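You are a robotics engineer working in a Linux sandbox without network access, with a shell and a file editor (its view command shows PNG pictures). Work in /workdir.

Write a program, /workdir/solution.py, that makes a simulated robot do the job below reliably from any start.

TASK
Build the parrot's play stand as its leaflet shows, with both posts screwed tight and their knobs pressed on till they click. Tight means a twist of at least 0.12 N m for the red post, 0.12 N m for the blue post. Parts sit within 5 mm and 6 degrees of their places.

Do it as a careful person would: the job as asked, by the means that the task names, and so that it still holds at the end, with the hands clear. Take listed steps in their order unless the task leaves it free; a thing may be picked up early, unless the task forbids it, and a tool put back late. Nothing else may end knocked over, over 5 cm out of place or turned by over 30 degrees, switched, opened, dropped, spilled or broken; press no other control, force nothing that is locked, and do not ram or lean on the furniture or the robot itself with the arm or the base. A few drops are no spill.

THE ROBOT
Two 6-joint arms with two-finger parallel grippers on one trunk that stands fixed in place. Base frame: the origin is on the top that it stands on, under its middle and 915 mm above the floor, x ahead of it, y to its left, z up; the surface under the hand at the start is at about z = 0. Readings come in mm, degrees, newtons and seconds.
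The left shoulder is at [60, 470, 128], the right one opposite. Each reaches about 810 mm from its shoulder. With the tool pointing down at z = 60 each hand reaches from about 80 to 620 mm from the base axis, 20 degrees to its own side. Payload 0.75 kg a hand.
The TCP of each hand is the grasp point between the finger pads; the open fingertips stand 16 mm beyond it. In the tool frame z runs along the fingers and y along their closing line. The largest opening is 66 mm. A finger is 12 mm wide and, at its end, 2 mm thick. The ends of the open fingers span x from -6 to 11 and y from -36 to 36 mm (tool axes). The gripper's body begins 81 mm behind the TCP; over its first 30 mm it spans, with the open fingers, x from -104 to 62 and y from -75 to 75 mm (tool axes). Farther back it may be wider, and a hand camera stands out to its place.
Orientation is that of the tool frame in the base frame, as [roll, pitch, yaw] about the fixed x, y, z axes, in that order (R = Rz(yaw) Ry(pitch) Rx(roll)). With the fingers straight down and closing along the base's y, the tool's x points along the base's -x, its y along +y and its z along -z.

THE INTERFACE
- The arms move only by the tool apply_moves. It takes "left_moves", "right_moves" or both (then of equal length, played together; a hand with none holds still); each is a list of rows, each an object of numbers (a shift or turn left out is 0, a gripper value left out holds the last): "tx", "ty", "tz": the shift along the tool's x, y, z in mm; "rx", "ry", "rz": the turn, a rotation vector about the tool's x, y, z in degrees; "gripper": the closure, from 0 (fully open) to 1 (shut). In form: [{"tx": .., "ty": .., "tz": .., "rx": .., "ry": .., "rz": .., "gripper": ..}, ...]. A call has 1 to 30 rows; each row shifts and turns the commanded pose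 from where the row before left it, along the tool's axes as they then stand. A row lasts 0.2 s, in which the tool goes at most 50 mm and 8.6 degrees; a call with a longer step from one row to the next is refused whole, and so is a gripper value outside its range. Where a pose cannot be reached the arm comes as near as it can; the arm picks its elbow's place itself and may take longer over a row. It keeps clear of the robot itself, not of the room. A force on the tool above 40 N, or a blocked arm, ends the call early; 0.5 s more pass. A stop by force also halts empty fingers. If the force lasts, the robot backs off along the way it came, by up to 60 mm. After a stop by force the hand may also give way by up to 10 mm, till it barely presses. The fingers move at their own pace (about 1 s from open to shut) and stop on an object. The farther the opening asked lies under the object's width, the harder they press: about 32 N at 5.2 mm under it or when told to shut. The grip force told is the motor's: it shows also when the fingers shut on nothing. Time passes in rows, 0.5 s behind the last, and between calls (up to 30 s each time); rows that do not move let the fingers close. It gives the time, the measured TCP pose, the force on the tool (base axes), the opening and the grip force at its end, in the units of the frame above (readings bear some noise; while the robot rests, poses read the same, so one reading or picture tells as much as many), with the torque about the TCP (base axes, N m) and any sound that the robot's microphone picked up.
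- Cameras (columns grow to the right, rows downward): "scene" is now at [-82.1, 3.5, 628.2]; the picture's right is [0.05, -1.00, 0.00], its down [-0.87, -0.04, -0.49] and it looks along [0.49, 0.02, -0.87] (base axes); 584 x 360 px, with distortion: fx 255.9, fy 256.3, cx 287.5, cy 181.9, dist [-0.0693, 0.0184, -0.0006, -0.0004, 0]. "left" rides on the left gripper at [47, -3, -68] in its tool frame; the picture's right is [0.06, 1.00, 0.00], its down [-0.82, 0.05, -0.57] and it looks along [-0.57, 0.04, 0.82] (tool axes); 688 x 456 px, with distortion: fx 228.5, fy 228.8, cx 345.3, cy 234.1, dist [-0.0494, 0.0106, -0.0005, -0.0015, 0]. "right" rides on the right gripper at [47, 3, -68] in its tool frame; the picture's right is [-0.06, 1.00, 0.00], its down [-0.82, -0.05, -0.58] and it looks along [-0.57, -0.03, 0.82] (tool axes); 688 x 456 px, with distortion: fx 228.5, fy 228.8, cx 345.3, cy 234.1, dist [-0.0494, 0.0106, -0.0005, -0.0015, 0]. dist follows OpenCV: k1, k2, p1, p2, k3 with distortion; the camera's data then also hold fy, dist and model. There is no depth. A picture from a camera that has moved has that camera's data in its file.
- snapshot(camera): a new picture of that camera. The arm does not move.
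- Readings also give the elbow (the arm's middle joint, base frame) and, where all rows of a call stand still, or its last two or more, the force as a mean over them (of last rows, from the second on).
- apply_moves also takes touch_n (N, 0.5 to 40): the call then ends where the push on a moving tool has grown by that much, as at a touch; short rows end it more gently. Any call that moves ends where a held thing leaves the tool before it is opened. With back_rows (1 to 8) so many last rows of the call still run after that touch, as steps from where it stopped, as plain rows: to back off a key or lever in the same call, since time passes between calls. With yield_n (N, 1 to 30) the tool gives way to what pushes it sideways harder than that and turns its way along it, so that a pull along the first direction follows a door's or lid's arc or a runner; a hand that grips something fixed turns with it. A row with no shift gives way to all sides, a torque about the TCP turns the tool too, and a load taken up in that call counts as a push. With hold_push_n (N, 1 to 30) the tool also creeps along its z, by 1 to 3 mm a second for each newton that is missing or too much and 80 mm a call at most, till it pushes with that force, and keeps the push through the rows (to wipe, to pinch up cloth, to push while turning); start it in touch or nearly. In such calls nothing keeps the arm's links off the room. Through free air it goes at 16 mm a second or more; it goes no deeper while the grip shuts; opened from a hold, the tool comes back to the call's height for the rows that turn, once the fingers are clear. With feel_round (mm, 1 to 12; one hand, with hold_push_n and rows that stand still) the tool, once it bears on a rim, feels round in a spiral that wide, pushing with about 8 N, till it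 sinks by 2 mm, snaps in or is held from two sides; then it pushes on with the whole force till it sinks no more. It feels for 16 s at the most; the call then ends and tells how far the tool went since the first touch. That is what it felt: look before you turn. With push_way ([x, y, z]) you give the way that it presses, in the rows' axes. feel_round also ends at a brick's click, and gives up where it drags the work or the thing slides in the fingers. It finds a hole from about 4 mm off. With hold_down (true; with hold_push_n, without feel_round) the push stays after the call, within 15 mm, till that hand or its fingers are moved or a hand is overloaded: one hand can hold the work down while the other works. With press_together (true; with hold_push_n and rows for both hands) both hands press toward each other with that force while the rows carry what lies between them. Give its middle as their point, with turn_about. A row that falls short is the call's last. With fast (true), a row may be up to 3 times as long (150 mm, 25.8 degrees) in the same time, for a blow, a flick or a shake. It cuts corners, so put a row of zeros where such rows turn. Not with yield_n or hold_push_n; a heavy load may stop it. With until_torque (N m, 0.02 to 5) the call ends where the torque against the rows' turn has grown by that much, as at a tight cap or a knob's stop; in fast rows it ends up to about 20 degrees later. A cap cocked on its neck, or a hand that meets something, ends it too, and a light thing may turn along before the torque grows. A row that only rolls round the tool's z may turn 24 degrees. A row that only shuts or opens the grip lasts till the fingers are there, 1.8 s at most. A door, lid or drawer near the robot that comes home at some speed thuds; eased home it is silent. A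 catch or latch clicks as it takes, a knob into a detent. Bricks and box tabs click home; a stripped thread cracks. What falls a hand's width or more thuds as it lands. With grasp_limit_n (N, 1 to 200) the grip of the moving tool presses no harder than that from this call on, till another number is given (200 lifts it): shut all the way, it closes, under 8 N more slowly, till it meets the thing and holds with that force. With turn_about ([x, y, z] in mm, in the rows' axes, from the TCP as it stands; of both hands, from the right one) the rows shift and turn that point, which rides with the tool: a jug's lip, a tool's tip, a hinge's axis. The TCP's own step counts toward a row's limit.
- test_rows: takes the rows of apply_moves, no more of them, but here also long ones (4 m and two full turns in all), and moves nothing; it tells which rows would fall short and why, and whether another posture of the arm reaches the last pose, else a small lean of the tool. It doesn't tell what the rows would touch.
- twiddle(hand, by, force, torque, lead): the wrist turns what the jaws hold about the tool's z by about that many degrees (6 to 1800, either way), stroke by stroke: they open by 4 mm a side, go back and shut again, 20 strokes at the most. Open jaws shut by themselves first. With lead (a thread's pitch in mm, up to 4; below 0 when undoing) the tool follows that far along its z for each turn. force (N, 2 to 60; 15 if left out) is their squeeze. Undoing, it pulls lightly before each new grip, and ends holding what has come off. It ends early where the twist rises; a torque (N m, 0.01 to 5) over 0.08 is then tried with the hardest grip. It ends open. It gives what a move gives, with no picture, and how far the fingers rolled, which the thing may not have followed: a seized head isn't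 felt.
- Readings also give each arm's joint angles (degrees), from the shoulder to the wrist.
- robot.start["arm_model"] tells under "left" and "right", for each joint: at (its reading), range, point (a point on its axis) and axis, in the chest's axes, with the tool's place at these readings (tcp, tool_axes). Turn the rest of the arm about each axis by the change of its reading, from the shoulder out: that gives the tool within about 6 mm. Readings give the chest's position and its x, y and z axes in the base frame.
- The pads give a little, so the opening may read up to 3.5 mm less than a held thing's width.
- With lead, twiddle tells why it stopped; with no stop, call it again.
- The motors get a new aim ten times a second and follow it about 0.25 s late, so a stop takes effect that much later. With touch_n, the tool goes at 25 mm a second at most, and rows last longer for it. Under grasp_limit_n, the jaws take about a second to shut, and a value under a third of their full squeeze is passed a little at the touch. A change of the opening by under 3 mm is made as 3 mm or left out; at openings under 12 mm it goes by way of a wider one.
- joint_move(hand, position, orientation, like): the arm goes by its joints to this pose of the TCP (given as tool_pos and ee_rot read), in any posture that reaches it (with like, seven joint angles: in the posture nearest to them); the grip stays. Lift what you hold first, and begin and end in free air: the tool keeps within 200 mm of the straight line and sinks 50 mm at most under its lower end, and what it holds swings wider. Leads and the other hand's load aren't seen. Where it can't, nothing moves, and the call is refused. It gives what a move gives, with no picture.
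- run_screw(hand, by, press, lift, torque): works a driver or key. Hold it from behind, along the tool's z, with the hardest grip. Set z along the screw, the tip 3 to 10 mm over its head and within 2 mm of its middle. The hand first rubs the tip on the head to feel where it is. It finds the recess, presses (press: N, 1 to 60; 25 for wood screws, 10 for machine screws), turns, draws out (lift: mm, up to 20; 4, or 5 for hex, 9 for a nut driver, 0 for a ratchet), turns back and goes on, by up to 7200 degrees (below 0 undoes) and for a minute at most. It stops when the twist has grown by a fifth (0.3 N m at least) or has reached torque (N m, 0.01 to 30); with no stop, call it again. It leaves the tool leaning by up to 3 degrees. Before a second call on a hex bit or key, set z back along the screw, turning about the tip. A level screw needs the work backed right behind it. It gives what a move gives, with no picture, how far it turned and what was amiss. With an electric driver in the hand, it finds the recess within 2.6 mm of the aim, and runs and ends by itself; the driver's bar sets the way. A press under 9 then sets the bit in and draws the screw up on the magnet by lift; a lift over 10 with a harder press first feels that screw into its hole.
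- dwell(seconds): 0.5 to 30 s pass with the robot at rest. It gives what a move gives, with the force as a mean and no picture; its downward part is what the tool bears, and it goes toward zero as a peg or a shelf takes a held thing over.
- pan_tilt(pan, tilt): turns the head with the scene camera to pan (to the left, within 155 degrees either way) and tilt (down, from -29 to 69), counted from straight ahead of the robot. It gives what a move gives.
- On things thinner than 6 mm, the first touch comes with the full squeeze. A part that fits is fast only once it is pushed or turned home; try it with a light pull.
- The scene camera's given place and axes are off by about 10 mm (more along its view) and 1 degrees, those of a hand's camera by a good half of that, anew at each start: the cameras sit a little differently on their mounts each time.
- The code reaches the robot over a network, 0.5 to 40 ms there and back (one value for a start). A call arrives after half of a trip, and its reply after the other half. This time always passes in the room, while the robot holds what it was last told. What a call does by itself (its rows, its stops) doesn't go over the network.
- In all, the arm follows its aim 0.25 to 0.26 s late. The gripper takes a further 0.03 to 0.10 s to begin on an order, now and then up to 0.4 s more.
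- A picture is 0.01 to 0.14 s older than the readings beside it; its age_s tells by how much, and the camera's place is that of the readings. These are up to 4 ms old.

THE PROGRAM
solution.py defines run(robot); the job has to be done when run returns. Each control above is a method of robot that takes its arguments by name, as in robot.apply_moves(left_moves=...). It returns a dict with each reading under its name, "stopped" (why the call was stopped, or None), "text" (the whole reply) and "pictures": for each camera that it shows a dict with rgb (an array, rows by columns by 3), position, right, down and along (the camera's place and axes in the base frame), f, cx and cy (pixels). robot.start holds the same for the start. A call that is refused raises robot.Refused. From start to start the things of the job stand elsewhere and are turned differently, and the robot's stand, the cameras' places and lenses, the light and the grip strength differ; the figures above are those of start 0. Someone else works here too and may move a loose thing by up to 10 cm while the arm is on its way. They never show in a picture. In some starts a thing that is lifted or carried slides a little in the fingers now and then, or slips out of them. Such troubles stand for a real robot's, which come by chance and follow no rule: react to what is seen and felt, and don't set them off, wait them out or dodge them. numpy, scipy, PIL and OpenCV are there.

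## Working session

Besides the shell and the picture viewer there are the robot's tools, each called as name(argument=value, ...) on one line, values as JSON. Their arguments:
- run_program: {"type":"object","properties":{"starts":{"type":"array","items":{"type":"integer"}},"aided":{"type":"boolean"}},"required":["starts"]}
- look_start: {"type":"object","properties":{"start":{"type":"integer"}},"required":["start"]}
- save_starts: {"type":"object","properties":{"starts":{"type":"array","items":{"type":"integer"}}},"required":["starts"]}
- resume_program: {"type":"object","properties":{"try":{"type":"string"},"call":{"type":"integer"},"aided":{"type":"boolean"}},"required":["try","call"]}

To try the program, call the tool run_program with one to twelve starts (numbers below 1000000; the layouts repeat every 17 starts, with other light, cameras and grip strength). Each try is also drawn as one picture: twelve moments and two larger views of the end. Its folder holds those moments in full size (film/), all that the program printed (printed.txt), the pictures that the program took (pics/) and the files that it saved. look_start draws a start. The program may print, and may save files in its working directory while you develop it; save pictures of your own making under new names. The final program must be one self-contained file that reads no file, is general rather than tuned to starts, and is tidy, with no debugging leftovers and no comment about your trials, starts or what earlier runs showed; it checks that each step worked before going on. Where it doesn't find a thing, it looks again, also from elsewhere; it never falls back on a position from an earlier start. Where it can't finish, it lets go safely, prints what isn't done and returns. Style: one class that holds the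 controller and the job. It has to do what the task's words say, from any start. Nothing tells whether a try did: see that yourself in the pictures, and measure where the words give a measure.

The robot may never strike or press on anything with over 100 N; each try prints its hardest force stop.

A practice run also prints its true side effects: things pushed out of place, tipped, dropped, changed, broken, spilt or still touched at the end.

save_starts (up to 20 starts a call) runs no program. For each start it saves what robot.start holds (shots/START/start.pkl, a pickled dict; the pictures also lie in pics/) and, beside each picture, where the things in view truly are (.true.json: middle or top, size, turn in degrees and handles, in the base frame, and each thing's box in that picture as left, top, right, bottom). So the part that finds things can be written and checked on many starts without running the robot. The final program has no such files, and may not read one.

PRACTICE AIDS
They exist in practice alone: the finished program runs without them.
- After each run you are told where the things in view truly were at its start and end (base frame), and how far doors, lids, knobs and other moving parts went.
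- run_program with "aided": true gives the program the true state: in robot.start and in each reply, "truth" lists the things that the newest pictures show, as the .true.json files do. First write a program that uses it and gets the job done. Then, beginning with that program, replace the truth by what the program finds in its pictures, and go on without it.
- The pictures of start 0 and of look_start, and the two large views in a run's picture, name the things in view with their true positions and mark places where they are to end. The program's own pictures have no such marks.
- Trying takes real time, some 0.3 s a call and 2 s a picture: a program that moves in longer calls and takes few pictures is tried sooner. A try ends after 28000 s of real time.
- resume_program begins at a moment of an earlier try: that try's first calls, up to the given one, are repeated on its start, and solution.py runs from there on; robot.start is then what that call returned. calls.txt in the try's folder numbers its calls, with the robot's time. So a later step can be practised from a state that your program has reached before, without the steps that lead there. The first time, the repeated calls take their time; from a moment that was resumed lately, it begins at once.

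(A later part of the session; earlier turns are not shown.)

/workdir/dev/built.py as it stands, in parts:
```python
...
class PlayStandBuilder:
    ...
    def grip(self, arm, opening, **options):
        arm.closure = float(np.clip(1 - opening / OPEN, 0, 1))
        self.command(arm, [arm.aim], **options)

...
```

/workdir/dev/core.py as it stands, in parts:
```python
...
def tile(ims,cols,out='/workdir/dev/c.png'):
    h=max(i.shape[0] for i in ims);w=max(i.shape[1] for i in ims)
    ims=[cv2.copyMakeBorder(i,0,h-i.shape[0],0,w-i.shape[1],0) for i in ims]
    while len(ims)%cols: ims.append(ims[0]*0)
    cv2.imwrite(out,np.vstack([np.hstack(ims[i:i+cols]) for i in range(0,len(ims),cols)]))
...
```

run_program(starts=[1], aided=true)

```text
start 1: the program ran to its end; ended at 45 s after 24 calls; force stops 0; side effects: none; picture: runs/010_start1/film.png
truly, at the start (base frame, mm): play stand base middle [267.0, -90.0, 18.0], turned -90.0 degrees; ladder side middle [362.0, -366.0, 72.0], turned 8.0 degrees; ladder side middle [421.0, -357.0, 72.0], turned 8.0 degrees; ladder rung middle [255.0, -327.0, 12.0], turned -82.0 degrees; ladder rung middle [264.0, -387.0, 12.0], turned -82.0 degrees; ladder rung middle [273.0, -446.0, 12.0], turned -82.0 degrees; ladder rung middle [281.0, -505.0, 12.0], turned -82.0 degrees; treat cup middle [181.0, 324.0, 22.0], turned -91.0 degrees; treat cup middle [179.0, 234.0, 22.0], turned -91.0 degrees; yellow chew ring middle [419.0, -479.0, 13.0], turned -82.0 degrees; green chew ring middle [262.0, 197.0, 13.0], turned -91.0 degrees; perch middle [265.0, 135.0, 14.0], turned -1.0 degrees; red post middle [354.0, 320.0, 111.0], turned -91.0 degrees; red knob middle [267.0, 332.0, 18.0], turned -91.0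 degrees; blue post middle [353.0, 245.0, 111.0], turned -91.0 degrees; blue knob middle [265.0, 270.0, 18.0], turned -91.0 degrees
truly, at the end (base frame, mm): play stand base middle [267.0, -90.0, 18.0], turned -90.0 degrees; ladder side middle [362.0, -366.0, 72.0], turned 8.0 degrees; ladder side middle [421.0, -357.0, 72.0], turned 8.0 degrees; ladder rung middle [255.0, -327.0, 12.0], turned -82.0 degrees; ladder rung middle [264.0, -387.0, 12.0], turned -82.0 degrees; ladder rung middle [273.0, -446.0, 12.0], turned -82.0 degrees; ladder rung middle [281.0, -505.0, 12.0], turned -82.0 degrees; treat cup middle [181.0, 324.0, 22.0], turned -91.0 degrees; treat cup middle [179.0, 234.0, 22.0], turned -91.0 degrees; yellow chew ring middle [419.0, -479.0, 13.0], turned -82.0 degrees; green chew ring middle [262.0, 197.0, 13.0], turned -91.0 degrees; perch middle [265.0, 135.0, 14.0], turned -1.0 degrees; red post middle [354.0, 320.0, 111.0], turned -91.0 degrees; red knob middle [267.0, 332.0, 18.0], turned -91.0 degrees; blue post middle [365.0, 255.0, 111.0], turned -98.0 degrees; blue knob middle [265.0, 270.0, 18.0], turned -91.0 degrees
```

```bash
cd /workdir; cut -c1-330 $(ls -d runs/*/ | tail -1)out.txt
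```

```text
   3     6   cand base scene 0.98 [250. -84.] 0.92 297
   3     6   cand red post scene 0.83 [322. 308.] 0.94 56
   3     6   cand blue post scene 0.83 [322. 234.] 0.97 53
   3     6   cand red knob scene 1.0 [242. 324.] 1.0 17
   3     6   cand blue knob scene 1.0 [242. 264.] 1.0 17
   3     6   cand yellow ring scene 0.91 [ 392. -482.] 0.95 24
   3     6   cand green ring scene 1.0 [236. 188.] 1.0 32
   5    11   cand base left 0.74 [ 292. -114.] 0.85 362
   5    11   cand base left 0.51 [460. -74.] 0.04 284
   5    11   cand base left 0.5 [256. -82.] 0.03 350
   5    11   cand base left 0.47 [ 460. -132.] 0.03 300
   5    11   look left [-0.04  0.16  0.3   0.09 -0.11  0.06] bb:84/362 rp:100/33 bp:99/127 bk:100/28 yr:43/18 gr:90/65
   5    11   cand perch left 0.66 [246. 128.] 0.76 181
   5    11   cand perch left 0.63 [220. 130.] 0.49 191
   5    11   cand perch left 0.61 [276. 126.] 0.55 167
   7    14   look left [ 1.3   3.2   0.56  0.19 -0.26 -0.68] bb:88/149 rp:95/24 bp:95/93 rk:100/30 bk:100/27 yr:45/17 gr:98/48 pp:50/144
   7    14   cand cup 1 left 0.85 [170. 322.] 0.7 65
   7    14   cand cup 1 left 0.84 [168. 234.] 0.78 56
   7    14   cand cup 1 left 0.57 [348. 280.] 0.55 37
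   7    14   cand cup 2 left 0.85 [170. 322.] 0.7 65
   7    14   cand cup 2 left 0.57 [348. 280.] 0.53 37
  10    21   cand base right 0.76 [ 272. -116.] 0.9 380
  10    21   cand base right 0.55 [ 346. -138.] 0.03 329
  10    21   cand base right 0.55 [338. -86.] 0.04 396
  10    21   cand base right 0.54 [316. -86.] 0.02 404
  10    21   look right [-0.37  0.64  0.34 -0.14 -0.15  0.03] bb:90/380 rp:97/50 bp:98/77 rk:100/12 bk:97/13 yr:92/77 gr:89/28 pp:61/72
  10    21   cand side 1 right 0.63 [ 358. -358.] 0.64 163
  10    21   cand side 1 right 0.63 [ 418. -352.] 0.74 169
  10    21   cand side 1 right 0.59 [ 388. -302.] 0.09 120
  10    21   cand side 1 right 0.53 [ 426. -296.] 0.11 113
  10    21   cand side 2 right 0.67 [ 358. -360.] 0.64 163
  10    21   cand side 2 right 0.54 [ 428. -296.] 0.07 74
  10    21   cand rung 1 right 1.0 [ 254. -324.] 0.98 88
  12    25   look right [ 2.75 -0.68  0.69  0.08 -0.06  0.16] bb:93/416 bp:63/7 yr:91/41 gr:100/9 pp:69/101 s1:81/105 s2:76/107 r1:95/84
  12    25   cand rung 2 right 1.0 [ 274. -442.] 1.0 85
  12    25   cand rung 3 right 1.0 [ 286. -500.] 0.99 86
  12    25   cand rung 4 right 0.98 [ 262. -384.] 0.96 85
  14    28   look scene [ 0.15  0.07 -0.3  -0.01 -0.01 -0.01] bb:92/297 rp:90/56 bp:94/52 rk:100/17 bk:100/16 yr:98/21 gr:100/31 pp:82/101 s1:83/59 s2:91/64 r1:85/39 r2:86/38 r3:61/38 r4:92/39 c1:63/31 c2:73/31
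  14    28 ERR base [-2  4  0] red post [-8  4  0] blue post [-8  4  0] red knob [-9  3  0] blue knob [-7  3  0] yellow ring [4 6 0] green ring [-7  3  0] perch [-6  3  0] side 1 [2 6 0] side 2 [2 5 0] rung 1 [1 4 0] rung 2 [3 4 0] rung 3 [5 4 0] rung 4 [2 4 0] cup 1 [-7  3  0] cup 2 [-7  2  0]
  14    28 CHECKPOINT survey real 29
  14    28 [ 1.14 -0.7   0.35 -1.64  2.69  2.84  0.    0.03  0.03  0.01  0.01  0.  ] [-8.51  1.54  6.18  0.57 -0.3   0.31] [ 60.   471.15 127.89]
  14    28 [-0.44 -0.72  0.45  3.39 -1.8   1.71  0.   -0.01  0.05 -0.01  0.    0.  ] [ 2.32 -2.7  -1.7  -0.24  0.3   0.23] [  59.2  -471.33  127.3 ]
  16    31   look right [-2.08  0.76 -1.46 -0.4  -0.16 -0.  ] bb:97/308 pp:72/77 s2:37/6 r1:57/99 r2:57/48 r3:50/16 r4:62/81
  18    37   look left [ 3.92  1.04 -0.59 -0.08 -0.15  1.39] bb:84/76 yr:55/9 s1:64/92 s2:77/61 r1:60/66 r2:80/36 r3:73/32 r4:87/58
  20    41   look right [ 1.25 -0.26  0.11  0.23  0.22  0.05] bb:96/391 rp:100/22 bp:2/59 rk:86/16 bk:100/18 gr:95/34 pp:89/170 c1:85/31 c2:89/26
  21    41   look left [ 0.  0.  0. -0. -0.  0.] bb:4/84 yr:0/9 s1:0/91 s2:0/80 r1:11/66 r2:17/36 r3:16/32 r4:12/57
  23    45   look right [ 1.05  1.42 -0.08 -0.21  0.29 -0.04] bb:97/351 gr:96/29 pp:98/102 r1:58/98 r4:57/52 c1:100/10
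  24    45   look left [ 0.  0.  0. -0. -0. -0.] bb:5/86 yr:0/9 s1:0/91 s2:0/54 r1:9/65 r2:15/36 r3:19/32 r4:14/57
  24    45 END real 51
```

```bash
cd /workdir; cat > dev/g1.py <<'E'
from core import *
D=pickle.load(open('/workdir/runs/010_start1/grip.pkl','rb'));ims=[]
for p,T in D:
    im=cv2.resize(np.clip((p.rgb/255)**.6*255,0,255).astype(np.uint8)[:,:,::-1],None,fx=1.2,fy=1.2,interpolation=cv2.INTER_CUBIC)
    ims.append(im)
ims.append(cv2.resize(cv2.imread(sorted(__import__('glob').glob('/workdir/runs/010_start1/film/*'))[-1]),(825,516)))
tile(ims,2)
E
python3 dev/g1.py
```

```text
(no output)
```

View /workdir/dev/c.png

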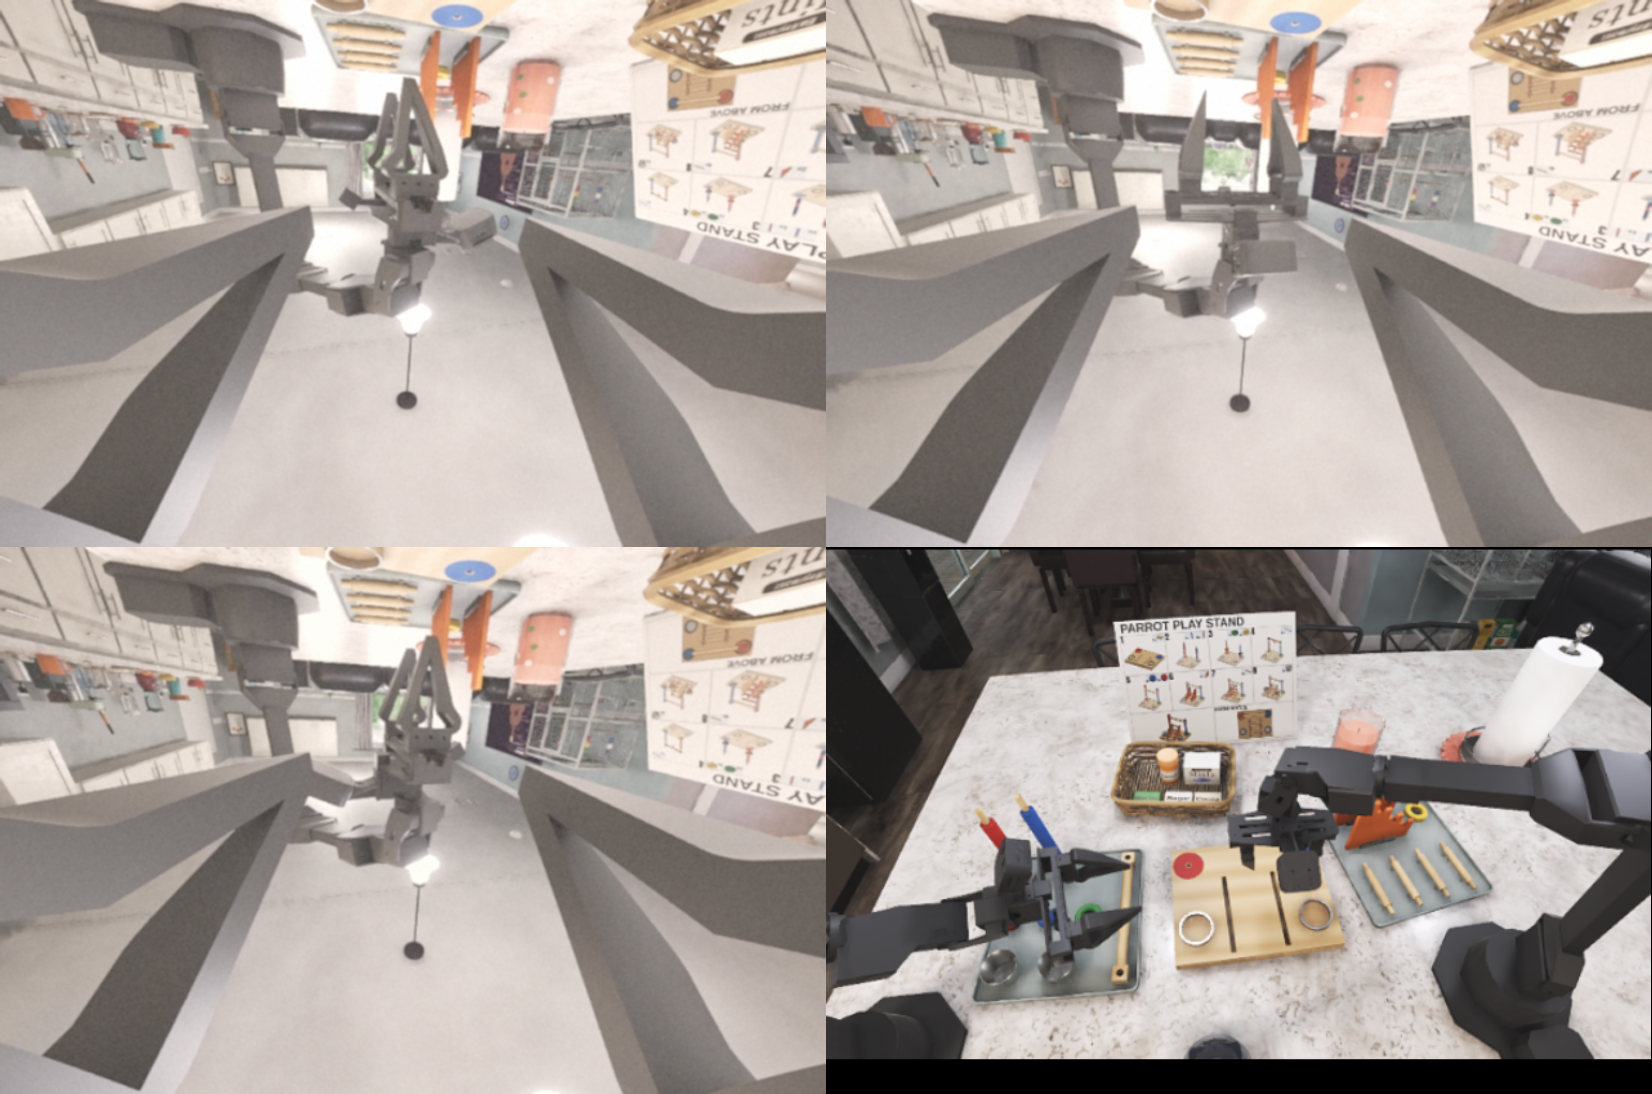

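```bash
cd /workdir; ls; ls dev src; wc -l src/*.py
```

```text
dev
pics
runs
shots
solution.py
src
src_old
start0
dev:
__pycache__
build.py
built.py
c.png
cam.py
core.py
core_old.py
crop.py
dims.py
fingerfit.py
g1.py
hist.py
hooks.py
kin.py
layout.py
leaf.png
lib.py
list.py
mont0.png
mont1.png
p1.py
p2.py
poses004.pkl
rough.py
s1.png
s2.png
sheet.py
t2.py
t3.py
t_search.py

src:
a_geometry.py
b_shapes.py
c_parts.py
d_vision.py
e_arm.py
f_belief.py
g_motion.py
h_survey.py
  112 src/a_geometry.py
  174 src/b_shapes.py
  109 src/c_parts.py
  175 src/d_vision.py
   82 src/e_arm.py
  247 src/f_belief.py
  178 src/g_motion.py
   24 src/h_survey.py
 1101 total
```

```bash
cd /workdir; cat src/a_geometry.py src/b_shapes.py src/c_parts.py
```

```text
"""Builds the parrot's play stand with two arms, steered by the hand cameras.

Lengths are in mm and angles in degrees.  A pose is a 4 x 4 matrix, in the robot's base frame unless said otherwise.
"""
from types import SimpleNamespace as Record

import cv2
import numpy as np
from scipy.linalg import block_diag
from scipy.spatial.transform import Rotation

X, Y, Z = np.eye(3)


# ---------------------------------------------------------------- poses (most of these also take stacks of them)

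def length(v):
    return np.linalg.norm(v, axis=-1)


def unit(v):
    v = np.asarray(v, float)
    return v / np.maximum(length(v), 1e-9)[..., None]


def cross(a, b):
    return a[..., [1, 2, 0]] * b[..., [2, 0, 1]] - a[..., [2, 0, 1]] * b[..., [1, 2, 0]]


def turn(vector):
    """The rotation matrix of a rotation vector."""
    return cv2.Rodrigues(np.radians(np.asarray(vector, float)))[0]


def turn_of(matrix):
    """The rotation vector of a rotation matrix."""
    return Rotation.from_matrix(matrix[..., :3, :3]).as_rotvec(degrees=True)


def about(axis, angle):
    """The pose that turns about axis 0, 1 or 2."""
    angle = np.radians(angle)
    i, j = (axis + 1) % 3, (axis + 2) % 3
    t = np.zeros(np.shape(angle) + (4, 4))
    t[..., axis, axis] = t[..., 3, 3] = 1
    t[..., i, i] = t[..., j, j] = np.cos(angle)
    t[..., j, i], t[..., i, j] = np.sin(angle), -np.sin(angle)
    return t


def pose(place=(0, 0, 0), axes=None):
    t = np.tile(np.eye(4), np.shape(place)[:-1] + (1, 1))
    t[..., :3, 3] = place
    if axes is not None:
        t[..., :3, :3] = axes
    return t


def flat(x, y, z, yaw=0.0):
    return pose((x, y, z)) @ about(2, yaw)


def inverse(t):
    back = np.swapaxes(t[..., :3, :3], -1, -2)
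    return pose(-(back @ t[..., :3, 3:])[..., 0], back)


def apply(t, points):
    return np.asarray(points, float) @ np.swapaxes(t[..., :3, :3], -1, -2) + (t[..., None, :3, 3] if t.ndim > 2 else t[:3, 3])


def shifted(t, shift):
    return pose(shift) @ t


def nudged(t, step):
    """The pose shifted by step[:3] and turned about its own origin by step[3:], in the outer axes."""
    return pose(t[:3, 3] + step[:3], turn(step[3:6]) @ t[:3, :3])


def gap(a, b):
    """The step with which nudged() takes pose a to pose b."""
    return np.r_[b[:3, 3] - a[:3, 3], turn_of(b[:3, :3] @ a[:3, :3].T)]


def between(a, b, count):
    """So many evenly spaced poses after a, up to b."""
    step = gap(a, b)
    return np.array([nudged(a, step * (i + 1) / count) for i in range(count)])


def yaw_of(t):
    return np.degrees(np.arctan2(t[1, 0], t[0, 0]))


def wrap(angle, period=360.0):
    return (angle + period / 2) % period - period / 2


def angle_between(a, b):
    return np.degrees(np.arccos(np.clip((unit(a) * unit(b)).sum(-1), -1, 1)))


def align(a, b):
    """The smallest rotation that takes direction a to direction b."""
    return turn(unit(np.cross(a, b)) * angle_between(a, b))


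def twists(points, axes):
    """How turns of one degree about these axes shift and turn whatever lies at the origin: a column for each."""
    axes = np.radians(axes)
    return np.vstack([cross(np.broadcast_to(points, axes.shape), axes).T, axes.T])


# ---------------------------------------------------------------- shapes
# A shape lists what of a thing can be seen (edges, rods, a ball), the room it takes up (solids), and the paint to
# look for when searching for it (probes).  An edge is a set of points, each with its tangent and the normals of the
# two faces that meet there; a painted edge lies within one face.

HUES = ('wood', 'red', 'blue', 'green', 'yellow', 'orange', 'dark', 'steel', 'finger')
STEP = 3.0


def edge(points, tangents, first, second, hue, painted=False, step=STEP):
    rows = np.zeros((len(points), 15))
    rows[:, 0:3], rows[:, 3:6], rows[:, 6:9], rows[:, 9:12] = points, tangents, first, second
    rows[:, 12:] = HUES.index(hue), step, painted
    return rows


def spread(a, b, step=STEP):
    a, b = np.asarray(a, float), np.asarray(b, float)
    count = max(2, round(length(b - a) / step))
    return a + np.outer((np.arange(count) + 1) / (count + 1), b - a)


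def line(a, b, first, second, hue, painted=False, step=STEP):
    return edge(spread(a, b, step), unit(np.subtract(b, a)), first, second, hue, painted, step)


def spokes(count, axis=Z):
    """So many directions all round an axis."""
    u = unit(cross(axis, Y if abs(axis[1]) < 0.9 else X))
    angles = np.linspace(0, 2 * np.pi, count, endpoint=False)
    return np.outer(np.cos(angles), u) + np.outer(np.sin(angles), cross(axis, u))


def circle(centre, axis, radius, hue, painted=False, side=1, step=2.5, bevel=(0, 0)):
    """A rim whose flat face looks along axis; side is -1 where the thing lies outside the circle."""
    out = spokes(max(12, round(6.3 * radius / step)), axis)
    return edge(centre + radius * out, cross(axis, out), unit(axis + bevel[0] * side * out),
                unit(side * out + bevel[1] * axis), hue, painted, step)


def outline(corners, normal, hue, painted=False, step=STEP):
    """The edges of a flat face whose corners run anticlockwise about its normal."""
    corners = np.asarray(corners, float)
    return np.vstack([line(a, b, normal, unit(cross(b - a, normal)), hue, painted, step)
                      for a, b in zip(corners, np.roll(corners, -1, 0))])


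def prism(corners, rise, hue, step=STEP):
    """The edges of a face (corners anticlockwise about rise) that is drawn out by rise."""
    corners, up = np.asarray(corners, float), unit(rise)
    rows = [outline(corners + rise, up, hue, step=step), outline(corners[::-1], -up, hue, step=step)]
    for a, b, c in zip(np.roll(corners, 1, 0), corners, np.roll(corners, -1, 0)):
        if cross(b - a, c - b) @ up > 0:
            rows.append(line(b, b + rise, unit(cross(b - a, up)), unit(cross(c - b, up)), hue, step=step))
    return np.vstack(rows)


def rectangle(x0, x1, y0, y1, z):
    return [(x0, y0, z), (x1, y0, z), (x1, y1, z), (x0, y1, z)]


def rod(a, b, radius, hue):
    points = spread(a, b)
    rows = np.zeros((len(points), 9))
    rows[:, 0:3], rows[:, 3:6], rows[:, 6:] = points, unit(np.subtract(b, a)), (radius, HUES.index(hue), STEP)
    return rows


def box(x0, x1, y0, y1, z0, z1, round_about=None):
    """A solid: a box, or the cylinder in it about the given axis (0, 1 or 2)."""
    low, high = np.array([x0, y0, z0], float), np.array([x1, y1, z1], float)
    return Record(middle=(low + high) / 2, half=(high - low) / 2, axis=round_about)


def drum(radius, z0, z1, x=0.0, y=0.0):
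    return box(x - radius, x + radius, y - radius, y + radius, z0, z1, 2)


def lattice(xs, ys, zs):
    return np.stack(np.meshgrid(xs, ys, zs, indexing='ij'), -1).reshape(-1, 3).astype(float)


def beads(solid, most=8.0):
    """Spheres (x, y, z, radius) that fill a solid."""
    radius = min(most, solid.half.min())
    reach = solid.half - radius
    points = lattice(*[np.linspace(-r, r, int(np.ceil(2 * r / max(1.5 * radius, 9))) + 1) for r in reach])
    if solid.axis is not None:
        across = np.arange(3) != solid.axis
        points[:, across] /= np.maximum(length(points[:, across]) / max(reach[across][0], 1e-6), 1)[:, None]
    return np.c_[points + solid.middle, np.full(len(points), radius)]


def moved_spheres(t, spheres):
    centres = apply(t, spheres[:, :3])
    return np.concatenate([centres, np.broadcast_to(spheres[:, 3:], centres.shape[:-1] + (1,))], -1)


def sphere_gap(spheres, others):
    """The least distance from each set in a stack of sets of spheres to the others."""
    squares = (spheres[..., :3] ** 2).sum(-1)[..., None] + (others[:, :3] ** 2).sum(-1) - 2 * spheres[..., :3] @ others[:, :3].T
    return (np.sqrt(np.maximum(squares, 0)) - spheres[..., 3:] - others[:, 3]).min((-1, -2))


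def shape(edges=(), rods=(), ball=None, solids=(), probes=(), period=0, rest=0.0):
    """period is the turn about z after which it looks the same (0: any), rest the height of its origin on a top."""
    corners = np.array([solid.middle + sign * solid.half for solid in solids for sign in (-1, 1)] or [np.zeros(3)])
    middle, half = (corners.max(0) + corners.min(0)) / 2, np.ptp(corners, axis=0) / 2
    return Record(edges=np.vstack([np.zeros((0, 15)), *edges]), rods=np.vstack([np.zeros((0, 9)), *rods]), ball=ball,
                  solids=solids, beads=np.vstack([np.zeros((0, 4)), *map(beads, solids)]), middle=middle, half=half,
                  radius=length(half) + 2, probes=probes, period=period, rest=rest)


def contour(form, eye):
    """The points of a shape that can show as an edge from eye: rows of point, tangent, outward way, hue, spacing."""
    e = form.edges
    sight = unit(eye - e[:, 0:3])
    first, second = (sight * e[:, 6:9]).sum(1), (sight * e[:, 9:12]).sum(1)
    painted = e[:, 14] > 0
    out = np.where(painted[:, None], e[:, 9:12], e[:, 6:9] + e[:, 9:12])
    rows = [np.c_[e[:, 0:6], out, e[:, 12:14]][np.where(painted, first > 0.15, first * second < 0)]]
    r = form.rods
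    across = eye - r[:, 0:3]
    across -= (across * r[:, 3:6]).sum(1, keepdims=True) * r[:, 3:6]
    cos = r[:, 6] / np.maximum(length(across), 1e-6)
    r, across, cos = r[cos < 0.9], unit(across[cos < 0.9]), cos[cos < 0.9, None]
    for sign in (1, -1):
        out = cos * across + sign * np.sqrt(1 - cos ** 2) * cross(r[:, 3:6], across)
        rows.append(np.c_[r[:, 0:3] + r[:, 6:7] * out, r[:, 3:6], out, r[:, 7:9]])
    if form.ball:
        middle, radius, hue = form.ball
        way = unit(eye - middle)
        cos = min(radius / length(eye - middle), 0.9)
        rim = circle(middle + radius * cos * way, way, radius * np.sqrt(1 - cos ** 2), hue, step=2.0)
        rows.append(np.c_[rim[:, 0:6], rim[:, 9:14]][rim[:, 2] > 1.0])
    return np.vstack(rows)


def hides(solid, eye, points, margins):
    """Which of the points lie behind the solid, grown by their margins, as seen from eye."""
    start, way, half = eye - solid.middle, points - eye, np.maximum(solid.half + margins[:, None], 0.1)
    way = np.where(np.abs(way) < 1e-9, 1e-9, way)
    a, b = (-half - start) / way, (half - start) / way
    enter, leave = np.minimum(a, b), np.maximum(a, b)
    if solid.axis is not None:
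        i, j = [k for k in range(3) if k != solid.axis]
        square = way[:, i] ** 2 + way[:, j] ** 2
        middle = -(start[i] * way[:, i] + start[j] * way[:, j]) / square
        chord = middle ** 2 - (start[i] ** 2 + start[j] ** 2 - half[:, i] ** 2) / square
        root = np.sqrt(np.maximum(chord, 0))
        enter[:, i], leave[:, i] = middle - root, np.where(chord > 0, middle + root, -1)
    enter, leave = enter.max(1), leave.min(1)
    return (enter < leave) & (enter < 1 - (2.0 + 2 * np.maximum(margins, 0)) / length(way)) & (leave > 0)


def behind_spheres(spheres, eye, points):
    """For each of the points, whether any sphere (x, y, z, radius) stands between it and eye."""
    centres = spheres[:, :3] - eye
    along = unit(points - eye) @ centres.T
    return (((centres ** 2).sum(1) - along ** 2 < spheres[:, 3] ** 2) & (along > 0)
            & (along < length(points - eye)[:, None])).any(1)


def distance_to(solid, points):
    """The distance of the points from the solid, below zero inside it."""
    d = np.abs(points - solid.middle)
    if solid.axis is None:
        d = d - solid.half
    else:
        i, j = [k for k in range(3) if k != solid.axis]
        d = np.stack([np.hypot(d[..., i], d[..., j]) - solid.half[i], d[..., solid.axis] - solid.half[solid.axis]], -1)
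    return length(np.maximum(d, 0)) + np.minimum(d.max(-1), 0)


# ---------------------------------------------------------------- the kit

TRAY_FLOOR, BASE_TOP = 5.0, 26.0
POST_X, POST_Y, STUD, SHOULDER, POST_LENGTH = 108.0, 72.0, 18.0, 174.0, 205.0
SLOT_X, SLOT_Y, SLOT_DEPTH = 45.0, -30.0, 15.0
CUP_X, CUP_Y = 100.0, -55.0
STAIRS = [(-52.5 + 35 * k, 50.0 + 28 * k) for k in range(4)]  # middle and top of each step of a ladder side
NOTCH_DEPTH, PEG = 12.0, 4.4
BOTH = (-1, 1)


def base_shape():
    edges = [prism(rectangle(-140, 140, -110, 110, 0), BASE_TOP * Z, 'wood', 5.0)]
    probes = [(lattice((-125, -65, -20, 20, 65, 125), (-98, -5, 25), [BASE_TOP]), 'wood', 1.0),
              (spokes(24) * [190, 160, 0] + BASE_TOP * Z, 'wood', -0.3)]
    for sign, hue in zip(BOTH, ('red', 'blue')):
        disc = np.array([sign * POST_X, POST_Y, BASE_TOP])
        edges += [circle(disc, Z, 28.7, hue, True),
                  outline(rectangle(sign * SLOT_X - 4.35, sign * SLOT_X + 4.35, SLOT_Y - 70.4, SLOT_Y + 70.4, BASE_TOP),
                          Z, 'dark', True)]
        probes += [(disc + 21 * spokes(8), hue, 1.0), (disc + 37 * spokes(8), hue, -0.5)]
    return shape(edges, solids=[box(-140, 140, -110, 110, 0, BASE_TOP),
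                                *[drum(29, BASE_TOP, BASE_TOP + 8.5, sign * CUP_X, CUP_Y) for sign in BOTH]],
                 probes=probes, period=360)


def post_shape(hue):
    """The origin is the tip of the threaded stud."""
    heights = np.linspace(35, 165, 6)
    return shape([circle(SHOULDER * Z, Z, 11, hue), circle(STUD * Z, -Z, 11, hue), circle(POST_LENGTH * Z, Z, 5, 'wood')],
                 [rod((STUD + 8) * Z, SHOULDER * Z, 11, hue), rod(SHOULDER * Z, (POST_LENGTH - 1) * Z, 5, 'wood')],
                 solids=[drum(3, 0, STUD), drum(11, STUD, SHOULDER), drum(5, SHOULDER, POST_LENGTH)],
                 probes=[(lattice((-4, 4), (-4, 4), heights), hue, 1.0), (lattice((-14, 14), (-14, 14), heights), hue, -0.4),
                         (lattice([0], [0], (0, 200)), hue, -0.3)], rest=3.0)


def ring_shape(hue):
    edges = [circle(13.7 * Z, Z, 12, hue, side=-1)]
    for top, way in ((16, Z), (0, -Z)):
        edges += [circle(top * Z - 2.3 * way, way, 24, hue, bevel=(1, 0)), circle(top * Z, way, 21.7, hue, bevel=(0, 1))]
    return shape(edges, [rod(2 * Z, 14 * Z, 24, hue)], solids=[drum(6, 0.5, 15.5, *17.5 * way[:2]) for way in spokes(12)],
                 probes=[(18 * spokes(12) + 14 * Z, hue, 1.0), (35 * spokes(12) + 9 * Z, hue, -0.7)])


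def knob_shape(hue):
    return shape(ball=(11.9 * Z, 15.7, hue), solids=[drum(14.5, 6.5, 17.5), drum(10.5, 0, 23.5)],
                 probes=[(9 * spokes(8) + 12 * Z, hue, 1.0), (25 * spokes(12) + 12 * Z, hue, -2.0)])


def perch_shape():
    ends = [(sign * POST_X - 12, sign * POST_X + 12) for sign in BOTH]
    along = np.linspace(-114, 114, 14)
    return shape([*[prism(rectangle(*end, -12, 12, 0), 18 * Z, 'wood') for end in ends],
                  *[circle(np.array([sign * POST_X, 0, 18]), Z, 5.5, 'dark', True, step=2) for sign in BOTH]],
                 [rod((-96, 0, 9), (96, 0, 9), 9, 'wood')],
                 solids=[box(-96, 96, -9, 9, 0, 18, 0), *[box(*end, -12, 12, 0, 18) for end in ends]],
                 probes=[(lattice(along, (-4, 4), [10]), 'wood', 1.0), (lattice(along, (-19, 19), [10]), 'wood', -1.0),
                         (lattice((-130, 130), [0], [10]), 'wood', -0.3)], period=180)


def side_shape():
    """A ladder side stands across x, with its tall end toward +y."""
    corners, solids, inside, outside = [(-70, 0), (70, 0)], [], [], [(0, -80, 25), (0, 80, 25), (0, 80, 105)]
    for middle, top in STAIRS[::-1]:
        floor = top - NOTCH_DEPTH
        corners += [(middle + 17.5, top), (middle + 5.1, top), (middle + 5.1, floor), (middle - 5.1, floor),
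                    (middle - 5.1, top), (middle - 17.5, top)]
        solids += [box(-4, 4, middle - 17.5, middle + 17.5, 0, floor), box(-4, 4, middle - 17.5, middle - 5.1, floor - 5, top),
                   box(-4, 4, middle + 5.1, middle + 17.5, floor - 5, top)]
        inside += [(0, middle + shift, height) for shift in (-11, 11) for height in (15, top - 5)]
        outside += [(0, middle - 5, top + 15), (-12, middle, 0), (12, middle, 0)]
    edges = prism([(-4, y, z) for y, z in corners], 8 * X, 'orange')
    return shape([edges[(edges[:, 2] > 12) | (np.abs(edges[:, 1]) > 45)]], solids=solids, period=360,
                 probes=[(np.array(inside, float), 'orange', 1.0), (np.array(outside, float), 'orange', -0.8)])


def rung_shape():
    """The origin is the middle of the rung, which lies along x."""
    along = np.linspace(-35, 35, 6)
    return shape([circle(sign * end * X, sign * X, radius, 'wood', step=2) for sign in BOTH for end, radius in ((39, 7.5), (55, PEG))],
                 [rod(-39 * X, 39 * X, 7.5, 'wood'), *[rod(sign * 39 * X, sign * 55 * X, PEG, 'wood') for sign in BOTH]],
                 solids=[box(-39, 39, -7.5, 7.5, -7.5, 7.5, 0), box(-55, 55, -PEG, PEG, -PEG, PEG, 0)],
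                 probes=[(lattice(along, (-3, 3), [0]), 'wood', 0.75), (lattice((-49, 49), [0], [0]), 'wood', 0.25),
                         (lattice(along, (-15, 15), [0]), 'wood', -1.0), (lattice((-64, 64), [0], [0]), 'wood', -0.5)],
                 period=180, rest=7.3)


def cup_shape():
    return shape([circle(35 * Z, Z, 27.5, 'steel', True)], solids=[drum(22, 0, 18), drum(26, 18, 34)],
                 probes=[(27.5 * way[None] + 35 * Z, 'rim %d' % (k % 12), 1 / 24) for k, way in enumerate(spokes(24))])


def finger_shape(opening):
    """The edges of the fingers that their own camera sees, in the tool's frame."""
    lines = (((7, 0, 16), (-2.4, 0, 15.9), (0, -1, 0.3)), ((-2.4, 0, 15.9), (-28.86, 7.25, -55), (-0.3, -1, 0)),
             ((7.84, 2.43, 14), (15.29, 19.91, -25), (1, 1, 0)))
    return shape([line((a + opening / 2 * Y) * [1, sign, 1], (b + opening / 2 * Y) * [1, sign, 1], (0.3, 0, -1),
                       np.multiply(out, [1, sign, 1]), 'finger', True, 2.0) for a, b, out in lines for sign in BOTH])


def kit():
    """The shape of each thing by its name, in the order in which they are best searched for."""
    return {'base': base_shape(), 'red post': post_shape('red'), 'blue post': post_shape('blue'),
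            'red knob': knob_shape('red'), 'blue knob': knob_shape('blue'),
            'yellow ring': ring_shape('yellow'), 'green ring': ring_shape('green'), 'perch': perch_shape(),
            **{f'side {k}': side_shape() for k in (1, 2)}, **{f'rung {k}': rung_shape() for k in (1, 2, 3, 4)},
            **{f'cup {k}': cup_shape() for k in (1, 2)}}
```

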